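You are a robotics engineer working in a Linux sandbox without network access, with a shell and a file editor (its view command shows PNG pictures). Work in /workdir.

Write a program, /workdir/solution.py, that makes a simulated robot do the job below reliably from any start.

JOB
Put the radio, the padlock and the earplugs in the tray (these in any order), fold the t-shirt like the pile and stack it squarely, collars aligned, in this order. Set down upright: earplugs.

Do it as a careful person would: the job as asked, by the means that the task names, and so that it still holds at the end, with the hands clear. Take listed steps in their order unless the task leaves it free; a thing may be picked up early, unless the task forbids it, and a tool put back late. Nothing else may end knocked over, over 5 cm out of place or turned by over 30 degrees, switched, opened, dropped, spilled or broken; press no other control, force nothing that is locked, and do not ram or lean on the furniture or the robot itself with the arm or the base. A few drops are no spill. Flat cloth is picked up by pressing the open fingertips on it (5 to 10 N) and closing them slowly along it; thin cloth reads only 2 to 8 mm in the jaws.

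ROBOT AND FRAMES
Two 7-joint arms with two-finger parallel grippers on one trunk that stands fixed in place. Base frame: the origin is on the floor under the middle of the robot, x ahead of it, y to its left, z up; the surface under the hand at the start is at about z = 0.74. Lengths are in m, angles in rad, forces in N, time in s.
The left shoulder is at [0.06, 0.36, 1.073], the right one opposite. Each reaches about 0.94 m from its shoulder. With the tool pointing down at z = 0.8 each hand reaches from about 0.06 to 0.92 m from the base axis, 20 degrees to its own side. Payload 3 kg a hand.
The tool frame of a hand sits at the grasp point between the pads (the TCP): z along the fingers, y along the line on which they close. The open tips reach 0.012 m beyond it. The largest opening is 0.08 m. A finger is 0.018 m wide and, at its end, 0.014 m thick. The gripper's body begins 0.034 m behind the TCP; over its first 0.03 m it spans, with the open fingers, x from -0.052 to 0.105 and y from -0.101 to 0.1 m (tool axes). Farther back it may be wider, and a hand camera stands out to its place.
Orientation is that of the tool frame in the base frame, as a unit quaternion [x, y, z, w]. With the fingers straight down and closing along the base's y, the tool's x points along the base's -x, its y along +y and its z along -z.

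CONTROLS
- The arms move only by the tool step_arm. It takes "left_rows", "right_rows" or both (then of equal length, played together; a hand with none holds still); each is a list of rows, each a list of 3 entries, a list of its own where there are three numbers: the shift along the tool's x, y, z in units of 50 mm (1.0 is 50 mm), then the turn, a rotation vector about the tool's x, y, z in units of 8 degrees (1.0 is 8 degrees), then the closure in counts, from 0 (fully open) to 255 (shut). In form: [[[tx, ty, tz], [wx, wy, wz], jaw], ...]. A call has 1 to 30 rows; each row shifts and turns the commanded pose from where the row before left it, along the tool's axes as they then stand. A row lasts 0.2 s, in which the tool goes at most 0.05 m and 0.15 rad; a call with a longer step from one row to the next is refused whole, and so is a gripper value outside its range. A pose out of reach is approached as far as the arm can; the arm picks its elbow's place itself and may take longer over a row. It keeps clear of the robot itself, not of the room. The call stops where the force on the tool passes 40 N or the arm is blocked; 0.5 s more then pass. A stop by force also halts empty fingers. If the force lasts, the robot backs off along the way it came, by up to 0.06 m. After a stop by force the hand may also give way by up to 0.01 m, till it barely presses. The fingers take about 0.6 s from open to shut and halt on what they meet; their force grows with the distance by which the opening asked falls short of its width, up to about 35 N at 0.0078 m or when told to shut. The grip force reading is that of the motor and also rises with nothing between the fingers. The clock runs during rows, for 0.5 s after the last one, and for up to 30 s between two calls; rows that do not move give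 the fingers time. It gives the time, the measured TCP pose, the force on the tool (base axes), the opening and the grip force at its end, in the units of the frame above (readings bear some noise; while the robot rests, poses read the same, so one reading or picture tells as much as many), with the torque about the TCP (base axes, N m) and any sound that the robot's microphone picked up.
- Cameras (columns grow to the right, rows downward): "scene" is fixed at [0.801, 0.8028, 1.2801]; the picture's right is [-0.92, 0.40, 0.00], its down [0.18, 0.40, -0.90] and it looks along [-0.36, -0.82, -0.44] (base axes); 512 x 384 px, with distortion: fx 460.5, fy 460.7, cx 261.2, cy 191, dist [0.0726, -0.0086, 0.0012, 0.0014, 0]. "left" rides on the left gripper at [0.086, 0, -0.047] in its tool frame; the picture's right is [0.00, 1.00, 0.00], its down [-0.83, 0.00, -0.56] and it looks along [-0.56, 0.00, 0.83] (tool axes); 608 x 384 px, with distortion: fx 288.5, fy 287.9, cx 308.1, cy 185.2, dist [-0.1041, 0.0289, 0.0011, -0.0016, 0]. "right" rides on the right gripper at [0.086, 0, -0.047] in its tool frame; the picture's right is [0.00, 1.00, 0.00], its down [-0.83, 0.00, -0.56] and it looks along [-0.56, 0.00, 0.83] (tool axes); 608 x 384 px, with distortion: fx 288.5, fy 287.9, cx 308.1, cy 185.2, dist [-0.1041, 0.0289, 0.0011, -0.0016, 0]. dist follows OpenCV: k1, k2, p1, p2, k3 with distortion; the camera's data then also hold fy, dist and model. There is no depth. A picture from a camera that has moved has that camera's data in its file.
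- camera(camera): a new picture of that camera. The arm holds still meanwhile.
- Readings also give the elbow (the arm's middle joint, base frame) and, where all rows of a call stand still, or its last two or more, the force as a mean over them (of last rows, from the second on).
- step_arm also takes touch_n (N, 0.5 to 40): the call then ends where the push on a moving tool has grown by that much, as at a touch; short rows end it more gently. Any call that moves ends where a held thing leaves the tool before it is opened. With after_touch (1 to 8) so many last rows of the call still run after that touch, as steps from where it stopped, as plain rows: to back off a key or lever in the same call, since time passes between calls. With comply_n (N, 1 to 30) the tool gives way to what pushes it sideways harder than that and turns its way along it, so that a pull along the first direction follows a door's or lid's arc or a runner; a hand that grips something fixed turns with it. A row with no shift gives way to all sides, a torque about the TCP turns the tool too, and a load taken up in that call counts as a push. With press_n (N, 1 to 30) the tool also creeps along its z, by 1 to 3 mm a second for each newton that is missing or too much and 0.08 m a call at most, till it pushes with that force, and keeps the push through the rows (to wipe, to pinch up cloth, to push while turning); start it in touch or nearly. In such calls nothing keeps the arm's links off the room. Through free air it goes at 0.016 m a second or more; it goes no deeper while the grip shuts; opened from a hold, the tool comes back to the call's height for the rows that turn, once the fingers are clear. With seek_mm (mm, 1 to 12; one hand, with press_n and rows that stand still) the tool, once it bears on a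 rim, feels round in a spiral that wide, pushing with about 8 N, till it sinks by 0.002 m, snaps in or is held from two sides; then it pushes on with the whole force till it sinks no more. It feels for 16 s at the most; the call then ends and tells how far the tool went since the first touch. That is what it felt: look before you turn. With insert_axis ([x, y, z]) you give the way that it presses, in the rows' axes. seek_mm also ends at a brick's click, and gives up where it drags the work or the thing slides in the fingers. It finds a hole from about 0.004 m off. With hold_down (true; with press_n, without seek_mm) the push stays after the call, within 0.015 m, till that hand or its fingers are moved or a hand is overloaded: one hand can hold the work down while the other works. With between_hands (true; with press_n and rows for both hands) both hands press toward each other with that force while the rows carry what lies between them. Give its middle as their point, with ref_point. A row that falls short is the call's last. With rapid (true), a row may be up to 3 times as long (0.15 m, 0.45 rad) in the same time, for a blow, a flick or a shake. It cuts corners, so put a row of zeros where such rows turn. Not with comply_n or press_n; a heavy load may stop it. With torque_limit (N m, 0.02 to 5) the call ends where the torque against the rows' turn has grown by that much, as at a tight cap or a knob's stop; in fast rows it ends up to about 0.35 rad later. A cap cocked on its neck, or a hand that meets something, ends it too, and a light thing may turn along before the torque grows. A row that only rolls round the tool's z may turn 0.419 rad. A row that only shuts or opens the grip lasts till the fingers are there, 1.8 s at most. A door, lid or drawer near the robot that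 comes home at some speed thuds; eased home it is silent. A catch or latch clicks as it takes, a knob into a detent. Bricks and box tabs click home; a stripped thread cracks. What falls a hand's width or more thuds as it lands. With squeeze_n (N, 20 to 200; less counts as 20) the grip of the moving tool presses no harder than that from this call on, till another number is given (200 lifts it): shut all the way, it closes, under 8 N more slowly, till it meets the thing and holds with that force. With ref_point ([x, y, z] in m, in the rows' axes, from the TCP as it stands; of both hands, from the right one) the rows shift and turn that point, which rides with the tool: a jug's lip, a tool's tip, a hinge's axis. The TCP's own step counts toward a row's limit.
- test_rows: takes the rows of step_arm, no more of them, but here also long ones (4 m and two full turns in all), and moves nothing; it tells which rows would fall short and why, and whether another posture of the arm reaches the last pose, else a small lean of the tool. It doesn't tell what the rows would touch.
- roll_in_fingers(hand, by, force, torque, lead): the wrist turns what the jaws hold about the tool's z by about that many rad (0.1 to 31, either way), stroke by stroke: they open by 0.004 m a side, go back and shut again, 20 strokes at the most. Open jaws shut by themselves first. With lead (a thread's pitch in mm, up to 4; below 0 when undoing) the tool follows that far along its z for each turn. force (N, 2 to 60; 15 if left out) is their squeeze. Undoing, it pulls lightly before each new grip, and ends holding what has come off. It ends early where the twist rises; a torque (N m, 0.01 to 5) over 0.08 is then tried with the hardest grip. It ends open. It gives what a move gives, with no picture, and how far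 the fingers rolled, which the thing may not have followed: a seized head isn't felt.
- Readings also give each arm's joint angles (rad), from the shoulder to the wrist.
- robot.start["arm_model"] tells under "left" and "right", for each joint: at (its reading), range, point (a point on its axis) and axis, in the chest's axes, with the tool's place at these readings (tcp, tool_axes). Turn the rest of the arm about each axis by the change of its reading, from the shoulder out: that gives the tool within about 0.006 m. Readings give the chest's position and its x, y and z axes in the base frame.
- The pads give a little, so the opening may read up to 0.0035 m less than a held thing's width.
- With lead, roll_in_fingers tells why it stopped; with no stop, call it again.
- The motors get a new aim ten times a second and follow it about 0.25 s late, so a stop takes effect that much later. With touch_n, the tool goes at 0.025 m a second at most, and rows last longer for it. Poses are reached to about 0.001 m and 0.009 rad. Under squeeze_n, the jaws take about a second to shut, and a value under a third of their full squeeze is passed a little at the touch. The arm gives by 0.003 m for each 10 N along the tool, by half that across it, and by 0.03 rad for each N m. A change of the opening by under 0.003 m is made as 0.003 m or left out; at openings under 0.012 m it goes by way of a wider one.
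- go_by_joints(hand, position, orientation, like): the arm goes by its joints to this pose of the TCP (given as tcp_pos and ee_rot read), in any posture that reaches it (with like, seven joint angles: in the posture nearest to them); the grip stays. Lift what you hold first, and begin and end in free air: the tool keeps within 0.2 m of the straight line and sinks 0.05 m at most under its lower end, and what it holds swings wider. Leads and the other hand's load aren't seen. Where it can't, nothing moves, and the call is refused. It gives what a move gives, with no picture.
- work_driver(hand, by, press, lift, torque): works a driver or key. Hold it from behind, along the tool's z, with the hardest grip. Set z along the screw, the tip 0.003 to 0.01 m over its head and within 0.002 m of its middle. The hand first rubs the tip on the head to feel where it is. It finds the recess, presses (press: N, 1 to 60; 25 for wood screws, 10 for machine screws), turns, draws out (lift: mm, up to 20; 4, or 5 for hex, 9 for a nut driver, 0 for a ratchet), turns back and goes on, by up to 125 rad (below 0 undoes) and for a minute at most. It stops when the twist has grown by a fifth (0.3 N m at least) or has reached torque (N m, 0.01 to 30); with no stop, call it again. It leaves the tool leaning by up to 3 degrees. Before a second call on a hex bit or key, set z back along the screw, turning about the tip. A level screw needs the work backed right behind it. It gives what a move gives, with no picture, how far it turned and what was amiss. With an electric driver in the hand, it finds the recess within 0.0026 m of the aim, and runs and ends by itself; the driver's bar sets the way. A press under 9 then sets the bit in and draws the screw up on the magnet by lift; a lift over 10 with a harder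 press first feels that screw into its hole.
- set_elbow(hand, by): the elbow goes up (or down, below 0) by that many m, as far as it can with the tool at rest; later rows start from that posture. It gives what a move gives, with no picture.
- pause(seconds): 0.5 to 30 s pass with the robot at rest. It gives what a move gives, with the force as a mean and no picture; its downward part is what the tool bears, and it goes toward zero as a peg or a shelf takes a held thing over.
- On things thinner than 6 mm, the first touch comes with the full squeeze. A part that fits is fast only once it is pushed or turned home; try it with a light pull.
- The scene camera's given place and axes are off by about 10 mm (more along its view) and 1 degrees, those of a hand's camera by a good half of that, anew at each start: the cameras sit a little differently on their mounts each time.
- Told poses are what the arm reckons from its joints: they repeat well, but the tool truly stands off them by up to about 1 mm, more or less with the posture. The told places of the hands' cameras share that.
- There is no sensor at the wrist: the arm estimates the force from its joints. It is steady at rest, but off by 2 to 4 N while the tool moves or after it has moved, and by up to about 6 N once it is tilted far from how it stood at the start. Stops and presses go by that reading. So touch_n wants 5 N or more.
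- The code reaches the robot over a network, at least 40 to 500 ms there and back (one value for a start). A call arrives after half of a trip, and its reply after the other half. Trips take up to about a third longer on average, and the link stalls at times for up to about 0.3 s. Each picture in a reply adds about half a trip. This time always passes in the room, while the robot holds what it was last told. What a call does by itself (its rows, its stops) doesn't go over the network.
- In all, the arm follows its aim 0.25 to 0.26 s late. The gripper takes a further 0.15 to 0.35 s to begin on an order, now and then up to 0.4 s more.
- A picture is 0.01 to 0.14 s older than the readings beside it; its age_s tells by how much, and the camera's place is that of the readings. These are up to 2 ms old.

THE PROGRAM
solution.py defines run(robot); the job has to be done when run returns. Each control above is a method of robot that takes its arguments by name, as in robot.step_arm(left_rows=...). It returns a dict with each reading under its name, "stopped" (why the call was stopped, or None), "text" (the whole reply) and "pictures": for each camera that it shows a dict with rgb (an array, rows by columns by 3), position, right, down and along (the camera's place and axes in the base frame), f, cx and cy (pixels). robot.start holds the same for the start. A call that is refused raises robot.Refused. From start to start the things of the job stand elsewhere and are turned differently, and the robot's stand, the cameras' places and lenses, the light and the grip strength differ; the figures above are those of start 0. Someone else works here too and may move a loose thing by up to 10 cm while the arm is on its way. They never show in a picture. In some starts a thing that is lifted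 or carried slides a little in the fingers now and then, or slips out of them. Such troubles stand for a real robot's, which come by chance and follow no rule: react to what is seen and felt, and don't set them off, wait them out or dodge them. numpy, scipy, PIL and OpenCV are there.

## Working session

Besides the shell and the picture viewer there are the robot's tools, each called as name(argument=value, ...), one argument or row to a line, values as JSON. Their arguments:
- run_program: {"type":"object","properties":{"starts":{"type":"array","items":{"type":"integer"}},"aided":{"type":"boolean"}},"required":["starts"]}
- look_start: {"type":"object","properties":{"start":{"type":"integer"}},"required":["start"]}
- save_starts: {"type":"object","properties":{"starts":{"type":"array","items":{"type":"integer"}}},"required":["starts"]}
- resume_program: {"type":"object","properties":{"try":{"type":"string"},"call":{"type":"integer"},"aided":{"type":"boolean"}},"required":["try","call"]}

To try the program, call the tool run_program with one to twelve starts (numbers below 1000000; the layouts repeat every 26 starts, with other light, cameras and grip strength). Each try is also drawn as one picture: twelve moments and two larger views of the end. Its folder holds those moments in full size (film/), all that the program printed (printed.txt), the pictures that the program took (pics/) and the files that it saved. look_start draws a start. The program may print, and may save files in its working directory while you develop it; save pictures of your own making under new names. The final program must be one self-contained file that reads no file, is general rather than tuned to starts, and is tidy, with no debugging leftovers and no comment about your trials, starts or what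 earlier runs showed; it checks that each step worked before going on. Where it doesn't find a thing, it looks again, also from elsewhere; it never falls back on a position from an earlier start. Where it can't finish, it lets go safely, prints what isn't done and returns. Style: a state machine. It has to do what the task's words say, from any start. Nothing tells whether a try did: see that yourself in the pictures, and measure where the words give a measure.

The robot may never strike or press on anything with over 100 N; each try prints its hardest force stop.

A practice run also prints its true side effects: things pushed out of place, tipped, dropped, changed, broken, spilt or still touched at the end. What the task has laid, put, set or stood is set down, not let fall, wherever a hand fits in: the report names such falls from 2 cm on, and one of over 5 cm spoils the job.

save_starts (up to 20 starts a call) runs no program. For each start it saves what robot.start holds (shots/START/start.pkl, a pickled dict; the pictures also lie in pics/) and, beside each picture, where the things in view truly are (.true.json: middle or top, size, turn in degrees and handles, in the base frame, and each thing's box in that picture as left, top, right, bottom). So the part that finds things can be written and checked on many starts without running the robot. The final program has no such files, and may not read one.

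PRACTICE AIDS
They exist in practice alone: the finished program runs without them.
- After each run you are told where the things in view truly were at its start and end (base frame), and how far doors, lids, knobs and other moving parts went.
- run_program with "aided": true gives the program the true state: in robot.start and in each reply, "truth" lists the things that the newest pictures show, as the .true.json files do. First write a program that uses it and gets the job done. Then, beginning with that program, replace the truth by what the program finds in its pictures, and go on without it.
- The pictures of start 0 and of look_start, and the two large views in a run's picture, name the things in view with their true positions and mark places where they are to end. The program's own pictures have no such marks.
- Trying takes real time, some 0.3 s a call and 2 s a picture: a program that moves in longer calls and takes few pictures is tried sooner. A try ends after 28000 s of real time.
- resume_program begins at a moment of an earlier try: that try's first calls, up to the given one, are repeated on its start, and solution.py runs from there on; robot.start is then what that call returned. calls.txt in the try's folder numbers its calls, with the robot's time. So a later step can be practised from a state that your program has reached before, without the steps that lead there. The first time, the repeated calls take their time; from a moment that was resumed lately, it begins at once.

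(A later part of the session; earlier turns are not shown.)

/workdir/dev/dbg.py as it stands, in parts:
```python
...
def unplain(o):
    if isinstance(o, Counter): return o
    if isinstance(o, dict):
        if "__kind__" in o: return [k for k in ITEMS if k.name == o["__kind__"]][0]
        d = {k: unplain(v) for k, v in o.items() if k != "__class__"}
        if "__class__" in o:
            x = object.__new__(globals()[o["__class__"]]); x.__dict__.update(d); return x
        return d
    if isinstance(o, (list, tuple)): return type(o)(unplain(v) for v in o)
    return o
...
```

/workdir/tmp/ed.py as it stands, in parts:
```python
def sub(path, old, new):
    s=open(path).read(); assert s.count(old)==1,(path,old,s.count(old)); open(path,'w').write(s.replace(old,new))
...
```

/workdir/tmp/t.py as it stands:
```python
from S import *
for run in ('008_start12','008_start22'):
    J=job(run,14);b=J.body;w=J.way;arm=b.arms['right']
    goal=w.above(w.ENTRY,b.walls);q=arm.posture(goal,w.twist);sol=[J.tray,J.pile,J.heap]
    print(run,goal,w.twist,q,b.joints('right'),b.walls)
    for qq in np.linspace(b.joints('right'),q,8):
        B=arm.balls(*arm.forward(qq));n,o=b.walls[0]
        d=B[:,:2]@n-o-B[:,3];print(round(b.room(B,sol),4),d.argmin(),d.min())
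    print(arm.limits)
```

```bash
cd /workdir; cat src/k_shirt.py src/z_run.py; cat build.sh dev/t.py; cat tmp/ed.py tmp/V.py tmp/L.py
```

```text
    # ------------------------------------------------------------ the t-shirt: opening it out

    def lane(self, half):
        """The middle and the half width of the free strip between tray and pile that is nearest to straight ahead."""
        low, high = self.table.across(self.tray.corners).max(), self.table.across(self.pile.corners).min()
        half = min(half, (high - low) / 2)
        return float(np.clip(0.0, low + half, high - half)), half

    def spot(self, deep, across):
        """A place on the table, counted from its edge or, where that is very near, from the hands' nearest work."""
        return self.table.place(deep + max(0.0, 0.36 - self.table.edge), across)

    def pair(self, across, *stations):
        """Paths for both hands, facing each other, through stations of depth, half distance and height."""
        return {h: [pose(self.spot(deep, across + SIDE[h] * half), height, self.table.yaw - SIDE[h] * QUARTER)
                    for deep, half, height in stations] for h in HANDS}

    def see(self, views, height=0.004):
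        return Shirt(views, self.table, self.spot(0.25, self.lane(1.0)[0]), [self.tray, self.pile], height)

    def overview(self):
        """The t-shirt as both hands see it from high up."""
        body, middle = self.body, self.lane(0.3)[0]
        low = [h for h in HANDS if body.pose(h)[2] < TABLE_Z + 0.12]
        if low:
            body.travel({h: [raised(body.pose(h), 0.13)] for h in low})
        goals = {h: pose(self.spot(0.13, middle + SIDE[h] * 0.19), 0.45, self.table.yaw, -0.3) for h in HANDS}
        if self.heap is not None or not body.move({h: [p] for h, p in goals.items()}, speed=0.4, spin=1.6, opening=0.08):
            for hand in sorted(HANDS, key=lambda h: SIDE[h] * body.pose(h)[1]):
                self.go(hand, [goals[hand]])
        return self.see([body.look(h) for h in HANDS], 0.012 if self.sheet or self.packet else 0.005)

    def read_shirt(self):
        """See how the t-shirt lies and choose the step that fits."""
        shirt = self.shirt = self.overview()
        self.packet = shirt.packet() if self.sheet or self.packet else None
        self.sheet = self.spread_sheet()
        if self.packet:
            return "line_up"
        if self.sheet and shirt.printed() is None:
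            return "fold_side" if self.flap() else "pull_back" if self.setback().any() else "fold_half"
        box = None if self.sheet else shirt.body(self.table.inward, 0.12)
        self.sheet, self.tow, self.folds = None, None, 0
        return "shake_out" if box and abs(box.half[1] - Shirt.HALF) < 0.022 else "take_tip"

    def take_tip(self):
        """Take the tip farthest to the left and tow it round to the right, so that another tip trails behind.

        A tip beyond the right hand's reach is towed the first part of the way by the left hand.
        """
        table, inward, left, yaw = self.table, self.table.inward, self.table.left, self.table.yaw
        self.park("left")
        view = self.overlook(self.tow[0] if self.tow else self.shirt.centre, 0.3 if self.shirt.area < 0.06 else 0.45, ["right"])
        shirt = self.see([view], 0.006) if view else self.shirt
        if self.tow:
            tip, into = min(shirt.tips(), key=lambda t: np.linalg.norm(t[0] - self.tow[0]))
            middle, shift = self.tow[1], np.zeros(2)
        else:
            tip, into = max(shirt.tips(), key=lambda t: t[0] @ (left - 0.5 * inward))
            middle = table.place(min(table.deep(shirt.centre), max(0.24, 0.62 - table.edge)),
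                                 max(table.across(shirt.centre), -0.03 if table.edge < 0.42 else 0.01))
            shift = middle - shirt.centre
        grip, turning = tip + 0.02 * into, middle - 0.2 * inward + 0.03 * left
        hand = "right" if self.body.arms["right"].lean(pose(grip, 0.017)) < 0.2 else "left"
        self.make_way(hand, grip, turning)
        turned = self.cloth.yaw(hand, [grip], left_of(into), angle_of(into))
        self.cloth.pinch({hand: (pose(grip, 0.017, turned), 0 * into)}, 0.03)
        self.heap, self.tow = None, (turning, middle)
        path = [pose(grip, 0.06, turned), pose(grip + shift, 0.06, turned)]
        if hand == "left":
            self.cloth.carry({hand: path + [pose(turning, 0.06, yaw), pose(turning, 0.022, yaw)]}, spin=1.0)
            self.cloth.release([hand])
            return "take_tip"
        self.cloth.carry({hand: path + [pose(turning, 0.07, yaw), pose(middle - 0.18 * inward - 0.14 * left, 0.07, yaw + 0.8),
                                        pose(middle - 0.1 * inward - 0.27 * left, 0.08, yaw + QUARTER)]}, spin=1.0)
        return "take_second"

    def take_second(self):
        """Take the trailing tip with the left hand."""
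        body, inward, left, yaw = self.body, self.table.inward, self.table.left, self.table.yaw - QUARTER
        above = pose(body.pose("right")[:2] + 0.12 * inward + 0.27 * left, 0.22, yaw, -0.15)
        body.travel({"left": [above]}, speed=0.4, spin=1.5, opening=0.08)
        tip, into = max(self.see([body.look("left")], 0.006).tips(), key=lambda t: t[0] @ (inward + 0.7 * left))
        grip = pose(tip + 0.011 * into, 0.017, self.cloth.yaw("left", [tip], left_of(into), yaw))
        self.cloth.pinch({"left": (grip, 0 * into)}, 0.028)
        return "open_out"

    def open_out(self):
        """Let the t-shirt hang between the hands and draw it onto the table, which leaves its hem near and smooth."""
        middle, room = self.lane(0.29)
        half = min(0.23, room - 0.03)
        end = self.farthest(middle, 0.38, half, 0.05, 0.35)
        self.cloth.carry(self.pair(middle, (0.12, 0.17, 0.25), (-0.02, 0.23, 0.4)), speed=0.3, spin=1.0)
        self.cloth.carry(self.pair(middle, (-0.04, 0.23, 0.27), (0.05, 0.23, 0.17), (0.2, half, 0.11), (end, half, 0.05)),
                         speed=0.25)
        self.cloth.release(HANDS)
        return "read_shirt"

    def shake_out(self):
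        """Lift the t-shirt by the corners of its hem and lay it toward the robot, which leaves it flat."""
        box, middle = self.shirt.body(self.table.inward, 0.12), self.lane(0.25)[0]
        self.cloth.pinch({h: (pose(box.point(0.03 - box.half[0], SIDE[h] * (box.half[1] - 0.022)), 0.017,
                                   box.angle - SIDE[h] * QUARTER), -box.along) for h in HANDS}, 0.028)
        far = self.farthest(middle, 0.505, 0.155, 0.47, 0.95)
        end = min(0.03, far - 0.445)
        self.cloth.carry(self.pair(middle, (0.12, 0.135, 0.15), (0.2, 0.155, 0.5)), speed=0.3)
        self.cloth.carry(self.pair(middle, (far, 0.155, 0.485)), spin=1.0)
        self.cloth.carry(self.pair(middle, (far, 0.155, 0.435), (far - 0.12, 0.155, 0.315), (end + 0.05, 0.155, 0.05),
                                   (end, 0.155, 0.022)), spin=1.0)
        self.cloth.release(HANDS)
        return "read_shirt"

    def farthest(self, across, deep, half, height, lean):
        """The depth, up to the given one, that the pair of hands reaches without leaning by more than so much."""
        while deep > 0 and any(self.body.arms[h].lean(path[0]) > lean
                               for h, path in self.pair(across, (deep, half, height)).items()):
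            deep -= 0.005
        return deep

    # ------------------------------------------------------------ the t-shirt: folding it

    def spread_sheet(self):
        """The box of the body from hem to collar, where the t-shirt lies spread at full length; else None."""
        shirt, box = self.shirt, self.sheet
        if box is None:
            box = shirt.body(self.table.inward, 0.24)
            if box is None or abs(box.half[1] - Shirt.HALF) > 0.012:
                return None
        neck, hem = shirt.neck(box), box.point(-box.half[0], 0)
        if neck is None:
            return None
        along = unit(neck - hem)
        near = shirt.reach(neck, -along, np.linspace(-0.05, 0.05, 5))
        overhangs = self.table.deep(neck - near.max() * along) < 0.012
        if near.min() < (0.3 if overhangs else 0.43) or shirt.area < 0.16 * near.min():
            return None
        length = max(2 * box.half[0] if self.sheet else Shirt.LENGTH, near.max()) if overhangs else np.median(near)
        return Solid(neck - length / 2 * along, angle_of(along), (length / 2, Shirt.HALF), 0.0)

    def flap(self):
        """The next part of a side to fold in: that side's hand, where to take the part and where to lay it.

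        The sleeves come first, then the hem's corners, which go a little farther in, then whatever still juts out.
        """
        shirt = self.shirt
        sheet = shirt.midline(self.sheet) if self.folds >= 4 else self.sheet
        hem = Solid(sheet.point(-sheet.half[0], 0), sheet.angle, (0, 0), 0.0)
        outline = hem.local(shirt.outline)
        for part, hand in itertools.product(("sleeve", "corner", "rest") if self.folds < 8 else (), HANDS):
            side = SIDE[hand]
            if part == "sleeve":
                reaches = shirt.reach(hem.centre, side * left_of(hem.along), -side * np.linspace(0.31, 0.37, 5))
                ahead, reach, limit, fold = 0.34, np.median(reaches), 0.14, 0.1
            elif part == "corner":
                ahead, reach = outline[np.argmax(outline @ (-0.9, side))] * (1, side) + (0.016, 0)
                limit, fold = 0.114, 0.085
            else:
                ahead, reach = outline[np.argmax(outline @ (-0.03, side))] * (1, side)
                limit, fold = 0.12 + 0.03 * ahead, 0.092
            if reach > limit:
                width = reach - 0.023
                ahead += max(0.0, 0.014 - self.table.deep(hem.point(ahead, side * width)))
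                return hand, hem.point(ahead, side * width), hem.point(ahead, side * min(2 * fold - width, width - 0.06))
        return None

    def fold_side(self):
        own, grip, landing = self.flap()
        out, arms = SIDE[own] * left_of(self.sheet.along), self.body.arms
        hand = min(HANDS, key=lambda h: max(arms[h].lean(pose(xy, 0.02)) for xy in (grip, landing)) + 0.3 * (h != own))
        if hand != own:
            self.park(own, far=True)
        yaw = self.cloth.yaw(hand, [grip, landing], out)
        self.folds += 1
        self.cloth.pinch({hand: (pose(grip, 0.017, yaw), out)}, 0.028)
        self.cloth.carry({hand: self.cloth.arc(grip, landing, yaw)}, speed=0.12)
        self.cloth.release([hand])
        return "read_shirt"

    def collar_grips(self):
        """For each hand a grip on its corner at the strip's collar end."""
        sheet, grips = self.sheet, {}
        for hand in HANDS:
            out = heading(sheet.angle + SIDE[hand] * 0.6)
            grip = self.shirt.corner(heading(sheet.angle + SIDE[hand] * 0.75)) - 0.028 * out
            grips[hand] = pose(grip, 0.017, angle_of(out) - SIDE[hand] * QUARTER, 0.2), out
        return grips

    def overhang(self):
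        """By how much the strip's hem reaches past the table's edge."""
        return -self.table.deep(self.sheet.point(-self.sheet.half[0], 0))

    def setback(self):
        """The shift after which the strip's hem hangs over the edge and both hands reach its collar end upright."""
        table, grips = self.table, self.collar_grips()
        aside = np.clip(self.lane(0.135)[0] - table.across(self.sheet.point(0.2, 0)), -0.08, 0.08)
        for back in np.arange(0, 0.3, 0.005):
            shift = (back > 0) * aside * table.left - back * table.inward
            if self.overhang() + back > OVERHANG - 0.015 and all(
                    self.body.arms[h].lean(p + np.r_[0.015 * out + shift, 0, 0, 0, 0]) < 0.03 for h, (p, out) in grips.items()):
                break
        return shift

    def pull_back(self):
        """Slide the strip toward the robot."""
        sheet, shift = self.sheet, self.setback() - 0.02 * self.table.inward
        press = sheet.point(max(-0.09, 0.07 - self.table.deep(sheet.centre + shift)), 0)
        self.park("right")
        self.cloth.slide("left", [pose(xy, 0, sheet.angle) for xy in (press, press + shift)])
        self.sheet = sheet.shifted(shift)
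        return "read_shirt"

    def fold_half(self):
        """Fold the collar end over onto the hem, where the collar falls open over the edge; then slide the packet in."""
        strip, grips, inward = self.shirt.midline(self.sheet), self.collar_grips(), self.table.inward
        pull = max(0.0, self.overhang() - OVERHANG - 0.015)
        lift = 0.07 + 0.9 * pull
        self.cloth.pinch(grips, 0.03)
        paths = {}
        for hand, (grip, _) in grips.items():
            ahead, aside = strip.local(grip[:2])
            aside += SIDE[hand] * 0.005
            arc = self.cloth.arc(strip.point(pull + ahead, aside), strip.point(pull - ahead - 0.01, aside),
                                 grip[3], grip[4], 0.033, 0.75, 9)
            paths[hand] = [pose(strip.point(pull + ahead - 2.6 * lift ** 2, aside), lift, *grip[3:])] + arc[2:]
        self.cloth.carry(paths, speed=0.17)
        self.cloth.release(HANDS)
        self.body.travel({h: [raised(self.body.pose(h), 0.17)] for h in HANDS})
        self.park("right")
        press = strip.point(pull - 0.075, 0)
        shift = (0.225 - self.table.deep(press)) * inward
        self.cloth.slide("left", [pose(xy, 0, strip.angle) for xy in (press, press + shift)])
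        self.packet = Solid(strip.point(pull - 0.125, 0) + shift, strip.angle + math.pi, (0.12, 0.105), 0.03)
        return "line_up"

    # ------------------------------------------------------------ the t-shirt: stacking it

    @staticmethod
    def astride(box, ahead, height):
        """Poses for both hands, facing each other across the axis of the packet or the pile."""
        return {h: pose(box.point(ahead, SIDE[h] * 0.078), height, box.angle - SIDE[h] * QUARTER, 0.12) for h in HANDS}

    def strain(self, poses):
        return max(self.body.arms[h].lean(p) for h, p in poses.items())

    def station(self, pile, margin):
        """Where the packet has to lie for both hands to draw it onto a pile that stands so; None if they cannot."""
        table = self.table
        across = table.across(pile.corners).min() - 0.15 - margin
        station = Solid(table.place(table.deep(pile.corners).max() + 0.03, across), table.yaw, self.packet.half, 0.03)
        roomy = across > table.across(self.tray.corners).max() + 0.17 + margin / 2
        reached = (self.strain(self.astride(station, margin - 0.1, 0.02)) < 0.03
                   and self.strain(self.astride(pile, 0.135 + margin, 0.15)) < 0.5)
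        return station if roomy and reached else None

    def berth(self, view):
        """The nearest place at which both hands reach over the pile and to which it can be pushed; or None."""
        pile, table = self.pile, self.table
        if self.station(pile, 0.0):
            return pile
        grid = Grid.around(pile.centre, 0.3, 0.003)
        top = view.top(grid)
        clutter = grid.xy[opened(top.seen & ~top.table, 3) & (pile.distance(grid.xy) > 0.03) & table.covers(grid)]
        ways = [heading(table.yaw + a) for a in np.radians(np.arange(180, 281, 5))]
        ways = [way for way in ways if self.cloth.can_shove(pile, way, clutter)]
        for length, way in itertools.product(np.arange(0.03, 0.5, 0.01), ways):
            moved = pile.shifted(length * way)
            if table.deep(moved.centre) > 0.1 and self.station(moved, 0.02):
                return moved
        return None

    def see_pile(self, height=PILE_HEIGHT):
        view = self.overlook(self.pile.centre, 0.38, ["left"]) or self.body.look("left")
        pile = find_pile([view], self.pile, height)
        if pile is None:
            raise Trouble("the pile does not show as it should")
        self.pile = pile
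        return view

    def see_packet(self):
        view = self.overlook(self.packet.centre, 0.36, ["left"]) or self.body.look("left")
        self.shirt = Shirt([view], self.table, self.packet.centre, [self.tray, self.pile], 0.015)
        self.packet = self.shirt.packet()
        if self.packet is None:
            raise Trouble("the folded t-shirt has lost its shape")

    def line_up(self):
        """Choose the next move that brings the pile within reach of both hands and the packet beside it."""
        self.park("right")
        berth = self.berth(self.see_pile())
        self.home = self.home or self.pile
        if berth is None:
            return "pull_pile"
        self.see_packet()
        station = self.station(berth, 0.02) or self.station(berth, 0.0)
        offset, twist = station.local(self.packet.centre), wrap(station.angle - self.packet.angle)
        if (abs(twist) > 0.2 or not -0.02 < offset[0] < 0.04 or not -0.03 < offset[1] < 0.025
                or self.strain(self.astride(self.packet, -0.105, 0.02)) > 0.05):
            self.goal = station
            return "slide_packet"
        self.goal = berth
        return "stack" if berth is self.pile else "push_pile"

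    def slide_packet(self):
        """Twist the packet round, so that its collar points away, and slide it to its station."""
        packet, goal = self.packet, self.goal
        hand = min(HANDS, key=lambda h: np.linalg.norm(self.shoulders[h][:2] - goal.centre))
        outward = goal.centre - self.shoulders[hand][:2]
        offset = goal.local(goal.centre - max(0.0, np.linalg.norm(outward) - 0.765) * unit(outward))
        twist = wrap(goal.angle - packet.angle)
        yaw = angle_of(outward) - SIDE[hand] * 0.8 - twist / 2
        pivot = packet.centre + max(0.0, 0.17 - self.table.deep(packet.centre)) * self.table.inward
        turning = [pose(pivot, 0, yaw), pose(pivot, 0, yaw + twist)] if abs(twist) > 0.8 else []
        self.make_way(hand, packet.centre, goal.centre)
        self.cloth.slide(hand, [pose(packet.point(*offset), 0, yaw), *turning,
                                pose(goal.point(*offset) + 0.04 * (goal.centre - packet.centre), 0, yaw + 1.03 * twist)])
        self.packet = goal
        return "line_up"

    def pull_pile(self):
        """Draw a pile whose far side is out of reach nearer by pressing on its top, along which the fingers slip."""
        outward = self.pile.centre - self.shoulders["left"][:2]
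        way, yaw = -unit(outward), angle_of(outward)
        press = self.pile.centre + max(-0.02, np.linalg.norm(outward) - 0.79) * way
        self.cloth.slide("left", [pose(xy, 0, yaw) for xy in (press, press + 0.11 * way)], 0.056, 8, 0.02)
        self.pile = self.pile.shifted(0.06 * way)
        return "line_up"

    def push_pile(self):
        self.pile = self.cloth.shove(self.pile, self.goal.centre - self.pile.centre)
        return "line_up"

    def stack(self):
        """Lift the packet by its fold, with its open end trailing, and draw it onto the pile over the far edge."""
        packet, pile, grips = self.packet, self.pile, {}
        for hand, grip in self.astride(packet, 0.0, 0.017).items():
            fold = self.shirt.reach(grip[:2], -packet.along, (-0.006, 0, 0.006)).mean()
            grips[hand] = grip - np.r_[(fold - 0.025) * packet.along, 0, 0, 0, 0], -packet.along
        self.body.travel({h: [raised(p, 0.25) + np.r_[SIDE[h] * 0.04 * self.table.left, 0, 0, 0, 0]]
                          for h, (p, _) in grips.items()}, speed=0.35, spin=1.6)
        self.cloth.pinch(grips, 0.035, press=8)

        def over(box, *stations):
            return {h: [self.astride(box, packet.local(grips[h][0][:2])[0] + ahead, height)[h]
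                        + np.r_[SIDE[h] * 0.003 * left_of(box.along), 0, 0, 0, 0] for ahead, height in stations]
                    for h in HANDS}

        self.cloth.carry(over(packet, (0.01, 0.068), (0.035, 0.12), (0.07, 0.15)), speed=0.15)
        self.cloth.carry(over(pile, (0.225, 0.15)), speed=0.15)
        self.cloth.carry(over(pile, (0.13, 0.16), (0.05, 0.15), (0.008, 0.1), (-0.02, 0.072)), speed=0.12)
        self.cloth.release(HANDS, 0.04)
        self.body.travel({h: [raised(self.body.pose(h), 0.2)] for h in HANDS}, speed=0.15)
        return "check_stack"

    def check_stack(self):
        """See whether the t-shirt covers the pile squarely, with its collar the same way."""
        under = self.pile
        self.park("right")
        self.see_pile(STACK_HEIGHT)
        overlap = np.abs(under.local(self.pile.corners)).max(0) - under.half
        self.stacked = overlap.max() < 0.033 and abs(wrap(self.pile.angle - under.angle)) < 0.2
        return "return_pile"

    def return_pile(self):
        """Push the stack back to where the pile stood."""
        shift = self.home.centre - self.pile.centre
        if np.linalg.norm(shift) < 0.022:
            return "finish"
        self.pile = self.cloth.shove(self.pile, shift, tall=True)
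        self.see_pile(STACK_HEIGHT)
        return "return_pile"


def run(robot):
    Job(robot).run()
#!/bin/bash
# build.sh [extra python appended after the dev hooks] ; build.sh final
cd /workdir
if [ "$1" = final ]; then cat src/*.py > solution.py; else cat src/*.py dev/dbg.py > solution.py; for a in "$@"; do if [ -f "$a" ]; then cat "$a"; else echo "$a"; fi >> solution.py; done; fi
python3 -m py_compile solution.py && echo built

def T(s, tag=""):
    t = s.body.robot.truth.get("blue t-shirt")
    if t and s.table:
        K = np.array(t["own_corners"] + [t["neck"]])
        log("   SHIRT", tag, np.c_[K[:, :2], K[:, 2] - TABLE_Z].round(3).tolist(), "open", t["lies_open"], "top", t["top_z"], "c", t["centre"][:2], "PILE", [(x["centre"][:2], x["yaw"]) for k, x in sorted(s.body.robot.truth.items()) if k.startswith("folded")])
_step2 = Job.step
def step2_(s, state):
    nxt = _step2(s, state)
    B = lambda b: b and (b.centre.round(3), (2 * b.half).round(3), round(b.angle, 3))
    if state in ("read_shirt", "line_up", "check_stack", "return_pile"):
        T(s, "-> " + nxt)
        log("   area", s.shirt and round(s.shirt.area, 4), "sheet", B(s.sheet), "packet", B(s.packet), "pile", B(s.pile), "goal", B(getattr(s, "goal", None)), s.stacked)
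    if state == "read_shirt" and nxt == "take_tip" and s.visits["take_second"] >= MAXTIP: return "finish"
    if nxt == "shake_out" and s.visits["shake_out"] >= MAXSHAKE: return "finish"
    if nxt == "line_up" and s.visits["line_up"] >= 9: return "finish"
    if nxt == "read_shirt" and s.visits["read_shirt"] >= MAXREAD: return "finish"
    return nxt
Job.step = step2_
MAXTIP, MAXSHAKE, MAXREAD = 1, 2, 15
Job.home = Job.goal = None
def sub(path, old, new):
    s=open(path).read(); assert s.count(old)==1,(path,old,s.count(old)); open(path,'w').write(s.replace(old,new))
def between(path, a, b, new):
    s=open(path).read(); i=s.index(a); j=s.index(b,i) if b else len(s); open(path,'w').write(s[:i]+new+s[j:])
J='src/j_job.py';K='src/k_shirt.py';G='src/g_cloth.py';F='src/f_shirt.py';A='src/a_head.py';C='src/c_arm.py';D='src/d_scene.py';B='src/b_view.py';I='src/e_items.py'
from S import *
# V.py cols size run[:states] ... : top views of each look of the shirt (two views merged)
cols,size=int(sys.argv[1]),int(sys.argv[2]); ims=[]
for a in sys.argv[3:]:
    r,*f=a.split(':'); S=[x for x in shots(r) if x['hand']!='scene' and x['state'] in ('read_shirt','line_up','check_stack','stack','fold_side','fold_half')]
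    groups=[]
    for x in S:
        if groups and x['n']==groups[-1][-1]['n']+1 and x['hand']!=groups[-1][-1]['hand']: groups[-1].append(x)
        else: groups.append([x])
    idx=range(len(groups))
    if f: idx=[i for p in f[0].split(',') for i in (list(idx)[slice(*[int(q) if q else None for q in p.split('..')])] if '..' in p else [list(idx)[int(p)]])]
    for i in idx:
        G=groups[i]; t=G[-1]['truth'].get('blue t-shirt'); c=np.array(t['centre'][:2])
        small=t['lies_open']<0.4; h=t["centre"][2]-TABLE_Z+(0.012 if small else 0)
        half=0.19 if small else 0.29
        g=Grid.around(c,half-1e-6,2*half/size)
        V=[view(x) for x in G]; im=toprgb(V[0],g,h)
        if len(V)>1:
            other=toprgb(V[1],g,h).astype(float); ok=[v.top(g,h).seen[::-1,::-1] for v in V]
            both=ok[0]&ok[1]
            if both.sum()>100: other*=im[both].mean(0)/other[both].mean(0)
            use=(ok[1]&(~ok[0]|(g.xy[::-1,::-1,1]<c[1]-0.0)))
            im[use]=other.clip(0,255)[use]
        im=cv2.convertScaleAbs(im,alpha=150/max(40,np.median(im[size//3:-size//3,size//3:-size//3,0]))*1.15)
        dot(im,g,np.array(t['own_corners']+[t['neck']]),(0,0,255),2)
        p=G[-1]['truth'].get('folded blue t-shirt')
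        if p and small: poly(im,g,rectangle(np.array(p['centre'][:2]),math.radians(p['yaw']+90),(0.122,0.1075)))
        cv2.putText(im,f"{r[4:]} {i} #{G[0]['n']} {G[0]['state']}",(3,12),0,0.45,(0,0,0),1); ims.append(im[:size,:size])
while len(ims)%cols: ims.append(np.zeros_like(ims[0]))
cv2.imwrite('tmp/a.png',np.vstack([np.hstack(ims[i:i+cols]) for i in range(0,len(ims),cols)]))
import glob,pickle,sys,os
sys.path.insert(0,'/workdir/tmp')
from mont import mont
exec(''.join(open(f).read() for f in sorted(glob.glob('/workdir/src/*.py'))))
np.set_printoptions(precision=3,suppress=True,linewidth=170)
TR=pickle.load(open('/workdir/tmp/truth.pkl','rb'))
def toprgb(v,g,h=0.0,gain=1.0):
    p=v.project(np.dstack([g.xy,np.full(g.shape,TABLE_Z+h)])).astype(np.float32)
    m=cv2.remap(v.rgb,p,None,cv2.INTER_LINEAR)[...,::-1]
    return cv2.convertScaleAbs(np.ascontiguousarray(m[::-1,::-1]),alpha=gain)
def px(g,xy):
    c=g.cell(np.asarray(xy)[...,:2]);return np.stack([g.shape[1]-1-c[...,1],g.shape[0]-1-c[...,0]],-1).round().astype(np.int32)
def dot(im,g,xy,col=(0,0,255),r=3):
    for p in px(g,xy).reshape(-1,2): cv2.circle(im,tuple(map(int,p)),r,col,-1)
def poly(im,g,xy,col=(0,255,255),closed_=True): cv2.polylines(im,[px(g,xy)],closed_,col,1)
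```

```bash
cd /workdir; export PYTHONPATH=$PYTHONPATH:tmp; python3 - <<'E'
from ed import *
for p in ('tmp/S.py','dev/dbg.py'):
    sub(p,'''        if "__class__" in o:
''','''        if "__class__" in o:
            if o["__class__"] not in globals(): return None
''')
E
python3 tmp/p1.py; ./build.sh dev/t.py 'RESUME=("027_start1",157,"line_up",153)'
```

```text
0 pulls 1 berth [0.546 0.233] len 0.2 dir 210 station [ 0.716 -0.071] push [-2.82 -0.16] back [-2.824 -0.55 ] 0.9
1 pulls 0 berth [0.602 0.287] len 0.05 dir 195 station [ 0.757 -0.001] push [-3.279  0.   ] back [-3.279 -0.55 ] 0.1
2 pulls 0 berth [0.567 0.365] len 0.15 dir 215 station [0.733 0.064] push [-2.105 -0.08 ] back [-2.105 -0.55 ] 0.4
3 pulls 0 berth [0.472 0.336] len 0.17 dir 210 station [0.634 0.04 ] push [-2.928  0.   ] back [-2.928 -0.55 ] 0.4
4 pulls 1 berth [0.554 0.2  ] len 0.27 dir 240 station [ 0.731 -0.114] push [-2.284  0.   ] back [-2.696 -0.55 ] 1.1
5 pulls 0 berth [0.496 0.301] len 0.3 dir 230 station [ 0.663 -0.   ] push [-2.459 -0.16 ] back [-2.459 -0.55 ] 0.3
6 pulls 1 berth [0.507 0.258] len 0.26 dir 215 station [ 0.682 -0.055] push [-2.708 -0.16 ] back [-2.708 -0.55 ] 0.6
7 pulls 0 berth [0.499 0.296] len 0.21 dir 220 station [ 0.664 -0.004] push [-2.889  0.   ] back [-2.889 -0.55 ] 0.3
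8 pulls 0 berth [0.643 0.174] len 0.25 dir 245 station [ 0.787 -0.1  ] push [-1.57 -0.08] back [-1.57 -0.55] 0.2
9 pulls 0 berth [0.63  0.216] len 0.05 dir 185 station [ 0.776 -0.061] push [-3.171 -0.08 ] back [-3.171 -0.55 ] 0.1
10 pulls 0 berth [0.502 0.416] len 0.13 dir 205 station [0.665 0.119] push [-2.747  0.   ] back [-2.747 -0.55 ] 0.2
11 pulls 1 berth [0.535 0.293] len 0.19 dir 210 station [0.69  0.006] push [-3.017 -0.16 ] back [-3.017 -0.55 ] 0.7
12 pulls 0 berth [0.469 0.379] len 0.16 dir 215 station [0.615 0.101] push [-2.792  0.   ] back [-2.792 -0.55 ] 0.3
13 pulls 0 berth [0.499 0.332] len 0.16 dir 240 station [0.654 0.045] push [-1.567  0.   ] back [-1.567 -0.55 ] 0.2
15 pulls 1 berth [0.556 0.278] len 0.24 dir 230 station [ 0.709 -0.008] push [-2.124 -0.08 ] back [-2.522 -0.55 ] 0.6
17 pulls 0 berth [0.441 0.402] len 0.12 dir 215 station [0.588 0.124] push [-2.792  0.   ] back [-2.792 -0.55 ] 0.2
18 pulls 2 berth [0.646 0.301] len 0.06 dir 205 station [ 0.818 -0.007] push [-2.452 -0.08 ] back [-3.52 -0.55] 0.8
19 pulls 3 berth [0.592 0.185] len 0.31 dir 255 station [ 0.757 -0.113] push [-1.327  0.   ] back [-2.252 -0.55 ] 0.9
20 pulls 0 berth [0.584 0.29 ] len 0.06 dir 200 station [0.733 0.009] push [-3.215  0.   ] back [-3.215 -0.55 ] 0.1
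24 pulls 0 berth [0.577 0.325] len 0.15 dir 215 station [0.735 0.033] push [-2.35 -0.08] back [-2.35 -0.55] 0.3
25 pulls 0 berth [0.515 0.293] len 0.03 dir 215 station [ 0.679 -0.004] push [-2.911  0.   ] back [-2.911 -0.55 ] 0.0
built
```

resume_program(
  try="027_start1",
  call=153,
  aided=true,
)

```text
start 1: the program ran to its end; ended at 357 s after 49 calls; force stops 1, the hardest at 40 N; side effects: none; picture: runs/037_start1/film.png
truly, at the start (base frame, m): radio middle [0.486, -0.376, 0.755], turned -168.0 degrees; shirt tray top [0.69, -0.45, 0.744], turned -90.0 degrees; padlock middle [0.588, -0.174, 0.75], turned -59.0 degrees; earplugs middle [0.466, 0.152, 0.762], turned -84.0 degrees; blue t-shirt middle [0.709, -0.026, 0.77], its own corners (two of the hem, then the upper outer ends) [[0.642, 0.02, 0.742], [0.688, -0.049, 0.744], [0.668, -0.102, 0.741], [0.687, 0.077, 0.741]], the middle of its top edge [0.793, -0.083, 0.749], 17% lying open; tray middle [0.69, -0.45, 0.76], turned -90.0 degrees; folded blue t-shirt middle [0.652, 0.3, 0.771], turned -98.0 degrees; folded blue t-shirt middle [0.661, 0.295, 0.75], turned -101.0 degrees
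truly, at the end (base frame, m): radio middle [0.726, -0.457, 0.759], turned 180.0 degrees; shirt tray top [0.69, -0.45, 0.744], turned -90.0 degrees; padlock middle [0.645, -0.485, 0.754], turned -90.0 degrees; earplugs middle [0.645, -0.434, 0.766], turned -39.0 degrees; blue t-shirt middle [0.647, 0.302, 0.793], its own corners (two of the hem, then the upper outer ends) [[0.76, 0.306, 0.783], [0.745, 0.246, 0.791], [0.646, 0.267, 0.797], [0.657, 0.368, 0.786]], the middle of its top edge [0.753, 0.263, 0.788], 30% lying open; folded blue t-shirt middle [0.631, 0.312, 0.771], turned -102.0 degrees; folded blue t-shirt middle [0.635, 0.304, 0.75], turned -105.0 degrees; tray middle [0.69, -0.45, 0.76], turned -90.0 degrees
truly, parts that move: brown mailer right inner wall turns from 90 (shut) to 0 (open) degrees: -0 at the start, -0 to -0 on the way, -0 at the end
Done.
```

View /workdir/runs/037_start1/film.png

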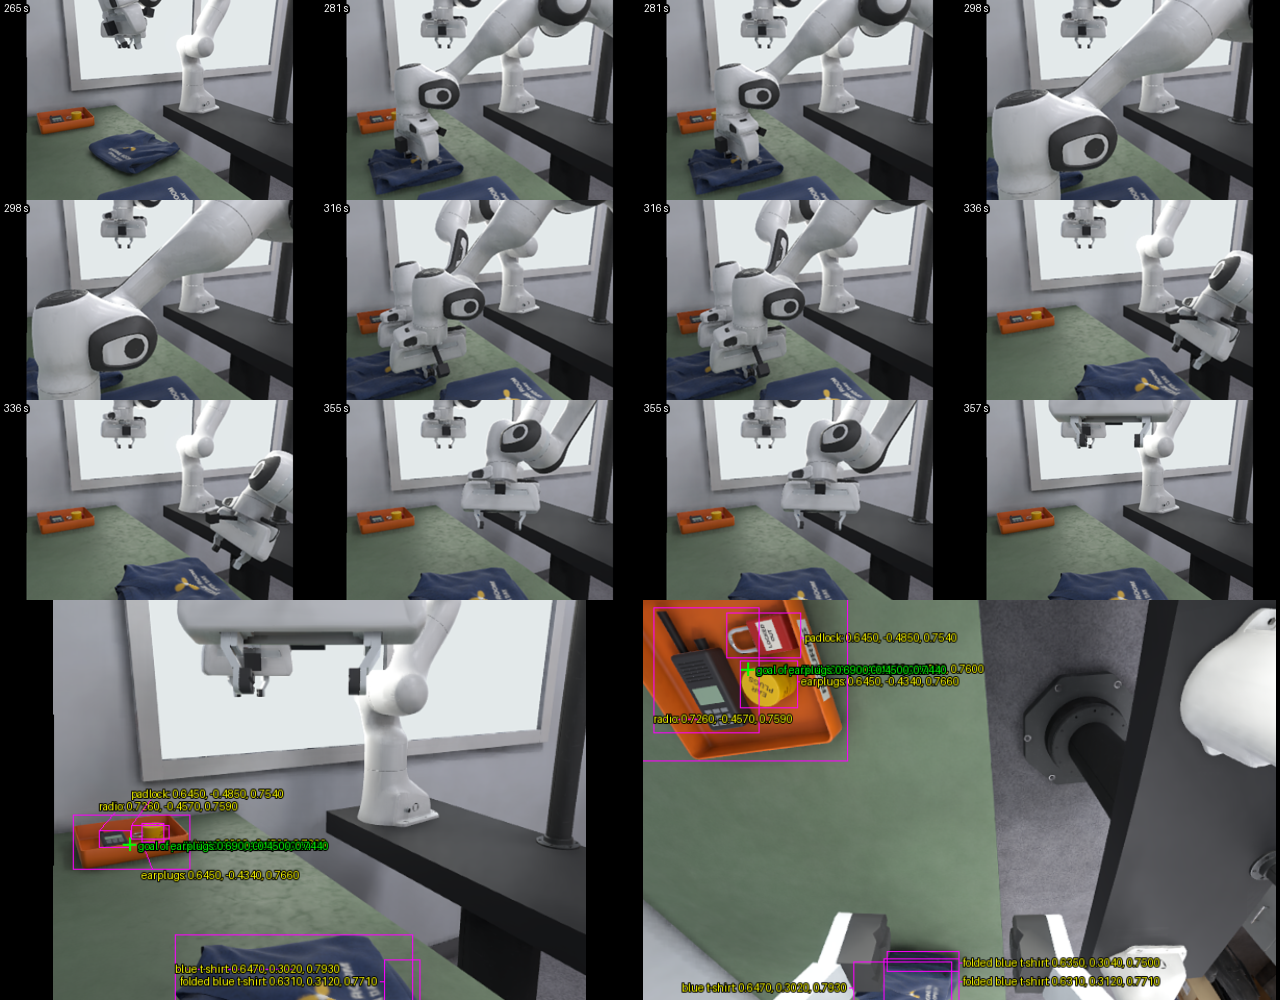

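```bash
cd /workdir; cut -c1-260 runs/037_start1/log.txt; cat runs/037_start1/printed.txt
```

```text
STATE line_up after #153 cpu 0.6
  #154 [267.9|4] go_b n= {'hand': 'left'} l:[0.619 0.295 1.12 ] g80.1 F[-1.  1. -1.] r:[ 0.42 -0.4   1.08] g29.7 F[ 0.  0. -1.] 
  #155 look left shot 0
  #156 [270.7|8] go_b n= {'hand': 'left'} l:[ 0.521 -0.03   1.1  ] g80.1 F[-1.  2. -1.] r:[ 0.42 -0.4   1.08] g29.7 F[ 0.  1. -1.] 
  #157 look left shot 1
   SHIRT -> slide_packet [[0.44, -0.089, 0.005], [0.432, -0.026, 0.014], [0.528, 0.003, 0.014], [0.563, -0.089, 0.005], [0.428, -0.045, 0.007]] open 0.29 top 0.781 c [0.54, -0.029] PILE [([0.644, 0.3], -94.0), ([0.661, 0.297], -100.0)]
   area 0.0524 sheet (array([ 0.581, -0.018]), array([0.479, 0.352]), 0.047) packet (array([ 0.535, -0.03 ]), array([0.235, 0.225]), np.float64(-2.921)) pile (array([0.642, 0.299]), array([0.224, 0.2  ]), np.float64(-0.12)) goal (array([0.744, 0.008]), array([
STATE slide_packet after #157 cpu 1.2
  #158 [273.7|12] step n=10 {'rapid': True} l:[ 0.541 -0.031  0.811] g80.1 F[-1.  2.  0.] 
  #159 [274.7|21] step n=2  l:[ 0.539 -0.031  0.764] g80.1 F[-1.  1.  2.] 
  #160 [281.3|164] step n=30 {'press_n': 4} l:[ 0.678 -0.003  0.762] g79.8 F[-3.  2.  4.] 
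  #161 [282.5|188] step n=3 {'press_n': 4} l:[0.748 0.011 0.763] g79.8 F[-3.  2.  2.] 
  #162 [283.6|199] step n=3  l:[0.747 0.011 0.878] g80.1 F[-2.  1. -1.] 
STATE line_up after #162 cpu 1.5
  #163 [285.3|201] step n=1  l:[0.747 0.01  0.911] g80.1 F[ 0.  1. -0.] 
  #164 [287.4|204] go_b n= {'hand': 'left'} l:[0.62  0.294 1.12 ] g80.1 F[-2.  1. -1.] r:[ 0.42 -0.4   1.08] g29.7 F[ 0.  0. -0.] 
  #165 look left shot 2
  #166 [292.0|212] go_b n= {'hand': 'left'} l:[0.762 0.013 1.1  ] g80.1 F[-1.  1.  0.] r:[ 0.42 -0.4   1.08] g29.7 F[0. 0. 0.] 
  #167 look left shot 3
   SHIRT -> push_pile [[0.855, 0.046, 0.006], [0.85, -0.017, 0.013], [0.753, -0.023, 0.011], [0.736, 0.074, 0.005], [0.858, 0.001, 0.006]] open 0.3 top 0.778 c [0.747, 0.01] PILE [([0.644, 0.3], -94.0), ([0.661, 0.297], -100.0)]
   area 0.052 sheet (array([ 0.581, -0.018]), array([0.479, 0.352]), 0.047) packet (array([0.753, 0.007]), array([0.232, 0.226]), np.float64(0.003)) pile (array([0.642, 0.299]), array([0.224, 0.199]), np.float64(-0.117)) goal (array([0.593, 0.29 ]), array([0.2
STATE push_pile after #167 cpu 2.1
  #168 [294.8|216] step n=8 {'rapid': True} l:[0.798 0.322 0.829] g80.1 F[0. 1. 0.] 
  #169 [295.7|217] step n=2  l:[0.798 0.321 0.796] g80.1 F[-0.  1.  0.] 
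  #170 [297.7|218] step n=1 {'touch_n': 8} l:[0.798 0.323 0.759] g80.1 F[-1.  0.  0.] 
  #171 [299.5|222] step n=6  l:[0.718 0.308 0.76 ] g80.1 F[-2. -0. -0.] 
  #172 [301.2|224] step n=5  l:[0.748 0.312 0.911] g80.1 F[-1.  0. -1.] 
STATE line_up after #172 cpu 2.2
  #173 [303.4|227] go_b n= {'hand': 'left'} l:[0.615 0.287 1.12 ] g80.1 F[-1.  0.  0.] r:[ 0.42 -0.4   1.08] g29.7 F[ 2.  2. -1.] 
  #174 look left shot 4
  #175 [306.9|232] go_b n= {'hand': 'left'} l:[0.771 0.005 1.101] g80.1 F[0. 1. 0.] r:[ 0.42  -0.4    1.081] g29.7 F[ 0.  2. -1.] 
  #176 look left shot 5
   SHIRT -> stack [[0.855, 0.046, 0.006], [0.85, -0.017, 0.013], [0.753, -0.023, 0.011], [0.736, 0.074, 0.005], [0.858, 0.001, 0.006]] open 0.3 top 0.778 c [0.747, 0.01] PILE [([0.573, 0.292], -94.0), ([0.589, 0.288], -101.0)]
   area 0.0519 sheet (array([ 0.581, -0.018]), array([0.479, 0.352]), 0.047) packet (array([0.753, 0.008]), array([0.232, 0.226]), np.float64(0.001)) pile (array([0.581, 0.29 ]), array([0.23, 0.2 ]), np.float64(-0.124)) goal (array([0.581, 0.29 ]), array([0.23
STATE stack after #176 cpu 2.7
  #177 [309.7|237] step n=6 {'rapid': True} l:[0.662 0.126 0.989] g80.1 F[-1.  1. -1.] r:[ 0.669 -0.113  0.988] g29.7 F[ 2.  1. -2.] 
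  #178 [312.2|240] step n=3 {'rapid': True} l:[0.643 0.086 0.8  ] g34.7 F[-1.  0.  1.] r:[ 0.649 -0.069  0.801] g34.7 F[ 0.  1. -1.] 
  #179 [313.1|249] step n=2  l:[0.644 0.085 0.763] g34.7 F[-1.  0.  2.] r:[ 0.65  -0.07   0.763] g34.7 F[1. 2. 2.] 
  #180 [315.9|288] step n=11 {'press_n': 8} l:[0.662 0.085 0.761] g2.0 F[-2.  0.  8.] r:[ 0.667 -0.069  0.761] g3.6 F[-1.  1.  9.] 
  #181 [317.7|314] step n=6  l:[0.731 0.088 0.885] g2.0 F[-2.  0. -1.] r:[ 0.738 -0.074  0.884] g3.1 F[ 1.  1. -2.] 
  #182 [320.1|341] step n=9  l:[0.724 0.354 0.89 ] g2.0 F[-1. -1. -1.] r:[0.71  0.192 0.89 ] g3.1 F[ 0.  0. -1.] 
  #183 [323.4|383] step n=14  l:[0.48  0.385 0.813] g2.0 F[-0. -1. -0.] r:[0.466 0.224 0.813] g3.1 F[ 0.  2. -1.] 
  #184 [324.6|396] step n=3  l:[0.48  0.386 0.817] g39.8 F[-1.  1.  0.] r:[0.466 0.224 0.816] g40.0 F[-0.  1. -0.] 
  #185 [326.9|406] step n=5  l:[0.481 0.385 0.939] g40.0 F[-1.  1.  0.] r:[0.466 0.223 0.94 ] g40.0 F[0. 1. 1.] 
STATE check_stack after #185 cpu 2.9
  #186 [329.9|411] go_b n= {'hand': 'right'} l:[0.481 0.385 0.939] g40.0 F[-1.  1.  1.] r:[ 0.42 -0.4   1.08] g40.0 F[ 0.  1. -1.] 
  #187 [331.6|413] go_b n= {'hand': 'left'} l:[0.585 0.313 1.12 ] g40.0 F[-1.  2.  0.] r:[ 0.42 -0.4   1.08] g40.0 F[ 1. -1. -0.] 
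  #188 look left shot 6
   SHIRT -> return_pile [[0.686, 0.303, 0.045], [0.677, 0.242, 0.052], [0.577, 0.252, 0.057], [0.577, 0.354, 0.046], [0.684, 0.26, 0.05]] open 0.3 top 0.823 c [0.574, 0.288] PILE [([0.56, 0.295], -96.0), ([0.588, 0.288], -101.0)]
   area 0.0519 sheet (array([ 0.581, -0.018]), array([0.479, 0.352]), 0.047) packet (array([0.753, 0.008]), array([0.232, 0.226]), np.float64(0.001)) pile (array([0.573, 0.287]), array([0.232, 0.228]), np.float64(-0.183)) goal (array([0.581, 0.29 ]), array([0.
STATE return_pile after #188 cpu 3.2
  #189 [336.4|422] step n=8 {'rapid': True} l:[0.411 0.262 0.829] g80.1 F[-0.  1.  1.] 
  #190 [337.4|424] step n=2  l:[0.411 0.262 0.795] g80.1 F[1. 3. 1.] 
  #191 [339.4|426] step n=1 {'touch_n': 8} l:[0.41  0.263 0.76 ] g80.1 F[-0.  2.  2.] 
  #192 [341.2|442] step n=8  l:[0.469 0.273 0.761] g80.1 F[-1.  1.  1.] stopped in row 7 (left hand): the force on the tool passed its limit a
  #193 [343.0|449] step n=5  l:[0.439 0.269 0.91 ] g80.1 F[0. 2. 1.] 
  #194 [346.7|453] go_b n= {'hand': 'left'} l:[0.624 0.288 1.12 ] g80.1 F[1. 1. 1.] r:[ 0.42 -0.4   1.08] g40.0 F[ 0.  0. -0.] 
  #195 look left shot 7
   SHIRT -> return_pile [[0.734, 0.295, 0.043], [0.722, 0.234, 0.051], [0.622, 0.251, 0.057], [0.629, 0.353, 0.046], [0.73, 0.252, 0.049]] open 0.3 top 0.823 c [0.622, 0.286] PILE [([0.606, 0.295], -99.0), ([0.612, 0.287], -102.0)]
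   area 0.0519 sheet (array([ 0.581, -0.018]), array([0.479, 0.352]), 0.047) packet (array([0.753, 0.008]), array([0.232, 0.226]), np.float64(0.001)) pile (array([0.623, 0.284]), array([0.232, 0.227]), np.float64(-0.239)) goal (array([0.581, 0.29 ]), array([0.
STATE return_pile after #195 cpu 3.5
  #196 [349.3|457] step n=6 {'rapid': True} l:[0.493 0.179 0.83 ] g80.1 F[-1.  1.  0.] 
  #197 [350.3|458] step n=2  l:[0.494 0.178 0.795] g80.1 F[-1.  2.  0.] 
  #198 [352.3|460] step n=1 {'touch_n': 8} l:[0.494 0.179 0.76 ] g80.1 F[-1.  2.  0.] 
  #199 [353.7|473] step n=4  l:[0.535 0.212 0.762] g80.1 F[-5.  0.  8.] 
  #200 [355.2|482] step n=5  l:[0.511 0.196 0.907] g80.1 F[-1.  1.  0.] 
  #201 [357.2|485] go_b n= {'hand': 'left'} l:[0.654 0.318 1.12 ] g80.1 F[-1.  1. -0.] r:[ 0.42  -0.399  1.08 ] g40.0 F[-0.  0. -0.] 
  #202 look left shot 8
   SHIRT -> return_pile [[0.76, 0.306, 0.043], [0.745, 0.246, 0.051], [0.646, 0.267, 0.057], [0.657, 0.368, 0.046], [0.753, 0.263, 0.048]] open 0.3 top 0.823 c [0.647, 0.302] PILE [([0.631, 0.312], -102.0), ([0.635, 0.304], -105.0)]
   area 0.0519 sheet (array([ 0.581, -0.018]), array([0.479, 0.352]), 0.047) packet (array([0.753, 0.008]), array([0.232, 0.226]), np.float64(0.001)) pile (array([0.645, 0.302]), array([0.234, 0.228]), np.float64(-0.303)) goal (array([0.581, 0.29 ]), array([0.
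STATE return_pile after #202 cpu 3.8
   SHIRT -> finish [[0.76, 0.306, 0.043], [0.745, 0.246, 0.051], [0.646, 0.267, 0.057], [0.657, 0.368, 0.046], [0.753, 0.263, 0.048]] open 0.3 top 0.823 c [0.647, 0.302] PILE [([0.631, 0.312], -102.0), ([0.635, 0.304], -105.0)]
   area 0.0519 sheet (array([ 0.581, -0.018]), array([0.479, 0.352]), 0.047) packet (array([0.753, 0.008]), array([0.232, 0.226]), np.float64(0.001)) pile (array([0.645, 0.302]), array([0.234, 0.228]), np.float64(-0.303)) goal (array([0.581, 0.29 ]), array([0.
Done.
```

```bash
cd /workdir; export PYTHONPATH=$PYTHONPATH:tmp; cat tmp/W.py; python3 tmp/W.py 4 037_start1:5 037_start1:6 037_start1:7 037_start1:8; grep -n "stopped" runs/037_start1/calls.txt | cut -c1-400 | head; sed -n '192,193p' runs/037_start1/calls.txt | cut -c1-500
```

```text
from S import *
# W.py cols run:idx ... : measured top views of the packet, 1 cm ticks
ims=[]
for a in sys.argv[2:]:
    r,i=a.split(':'); x=shots(r)[int(i)]; t=x['truth']['blue t-shirt']; c=np.array(t['centre'][:2]); h=t['centre'][2]-TABLE_Z+0.004
    g=Grid.around(c,0.16-1e-6,0.32/480); im=toprgb(view(x),g,h)
    im=cv2.convertScaleAbs(im,alpha=170/max(40,np.median(im[160:-160,160:-160,0])))
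    dot(im,g,np.array(t['own_corners']+[t['neck']]),(0,0,255),2); dot(im,g,np.array(t['corners']),(255,0,255),2)
    p=x['truth'].get('folded blue t-shirt')
    if p: poly(im,g,rectangle(np.array(p['centre'][:2]),math.radians(p['yaw']+90),(0.122,0.1075)))
    for k in range(0,480,15): cv2.line(im,(k,479),(k,470 if k%75 else 460),(0,0,0)); cv2.line(im,(0,k),(9 if k%75 else 19,k),(0,0,0))
    cv2.putText(im,a,(23,12),0,0.45,(0,0,0),1); ims.append(im[:480,:480])
cols=int(sys.argv[1])
while len(ims)%cols: ims.append(np.zeros_like(ims[0]))
cv2.imwrite('tmp/a.png',np.vstack([np.hstack(ims[i:i+cols]) for i in range(0,len(ims),cols)]))
192 341.2 s step_arm
193 343.0 s step_arm
```

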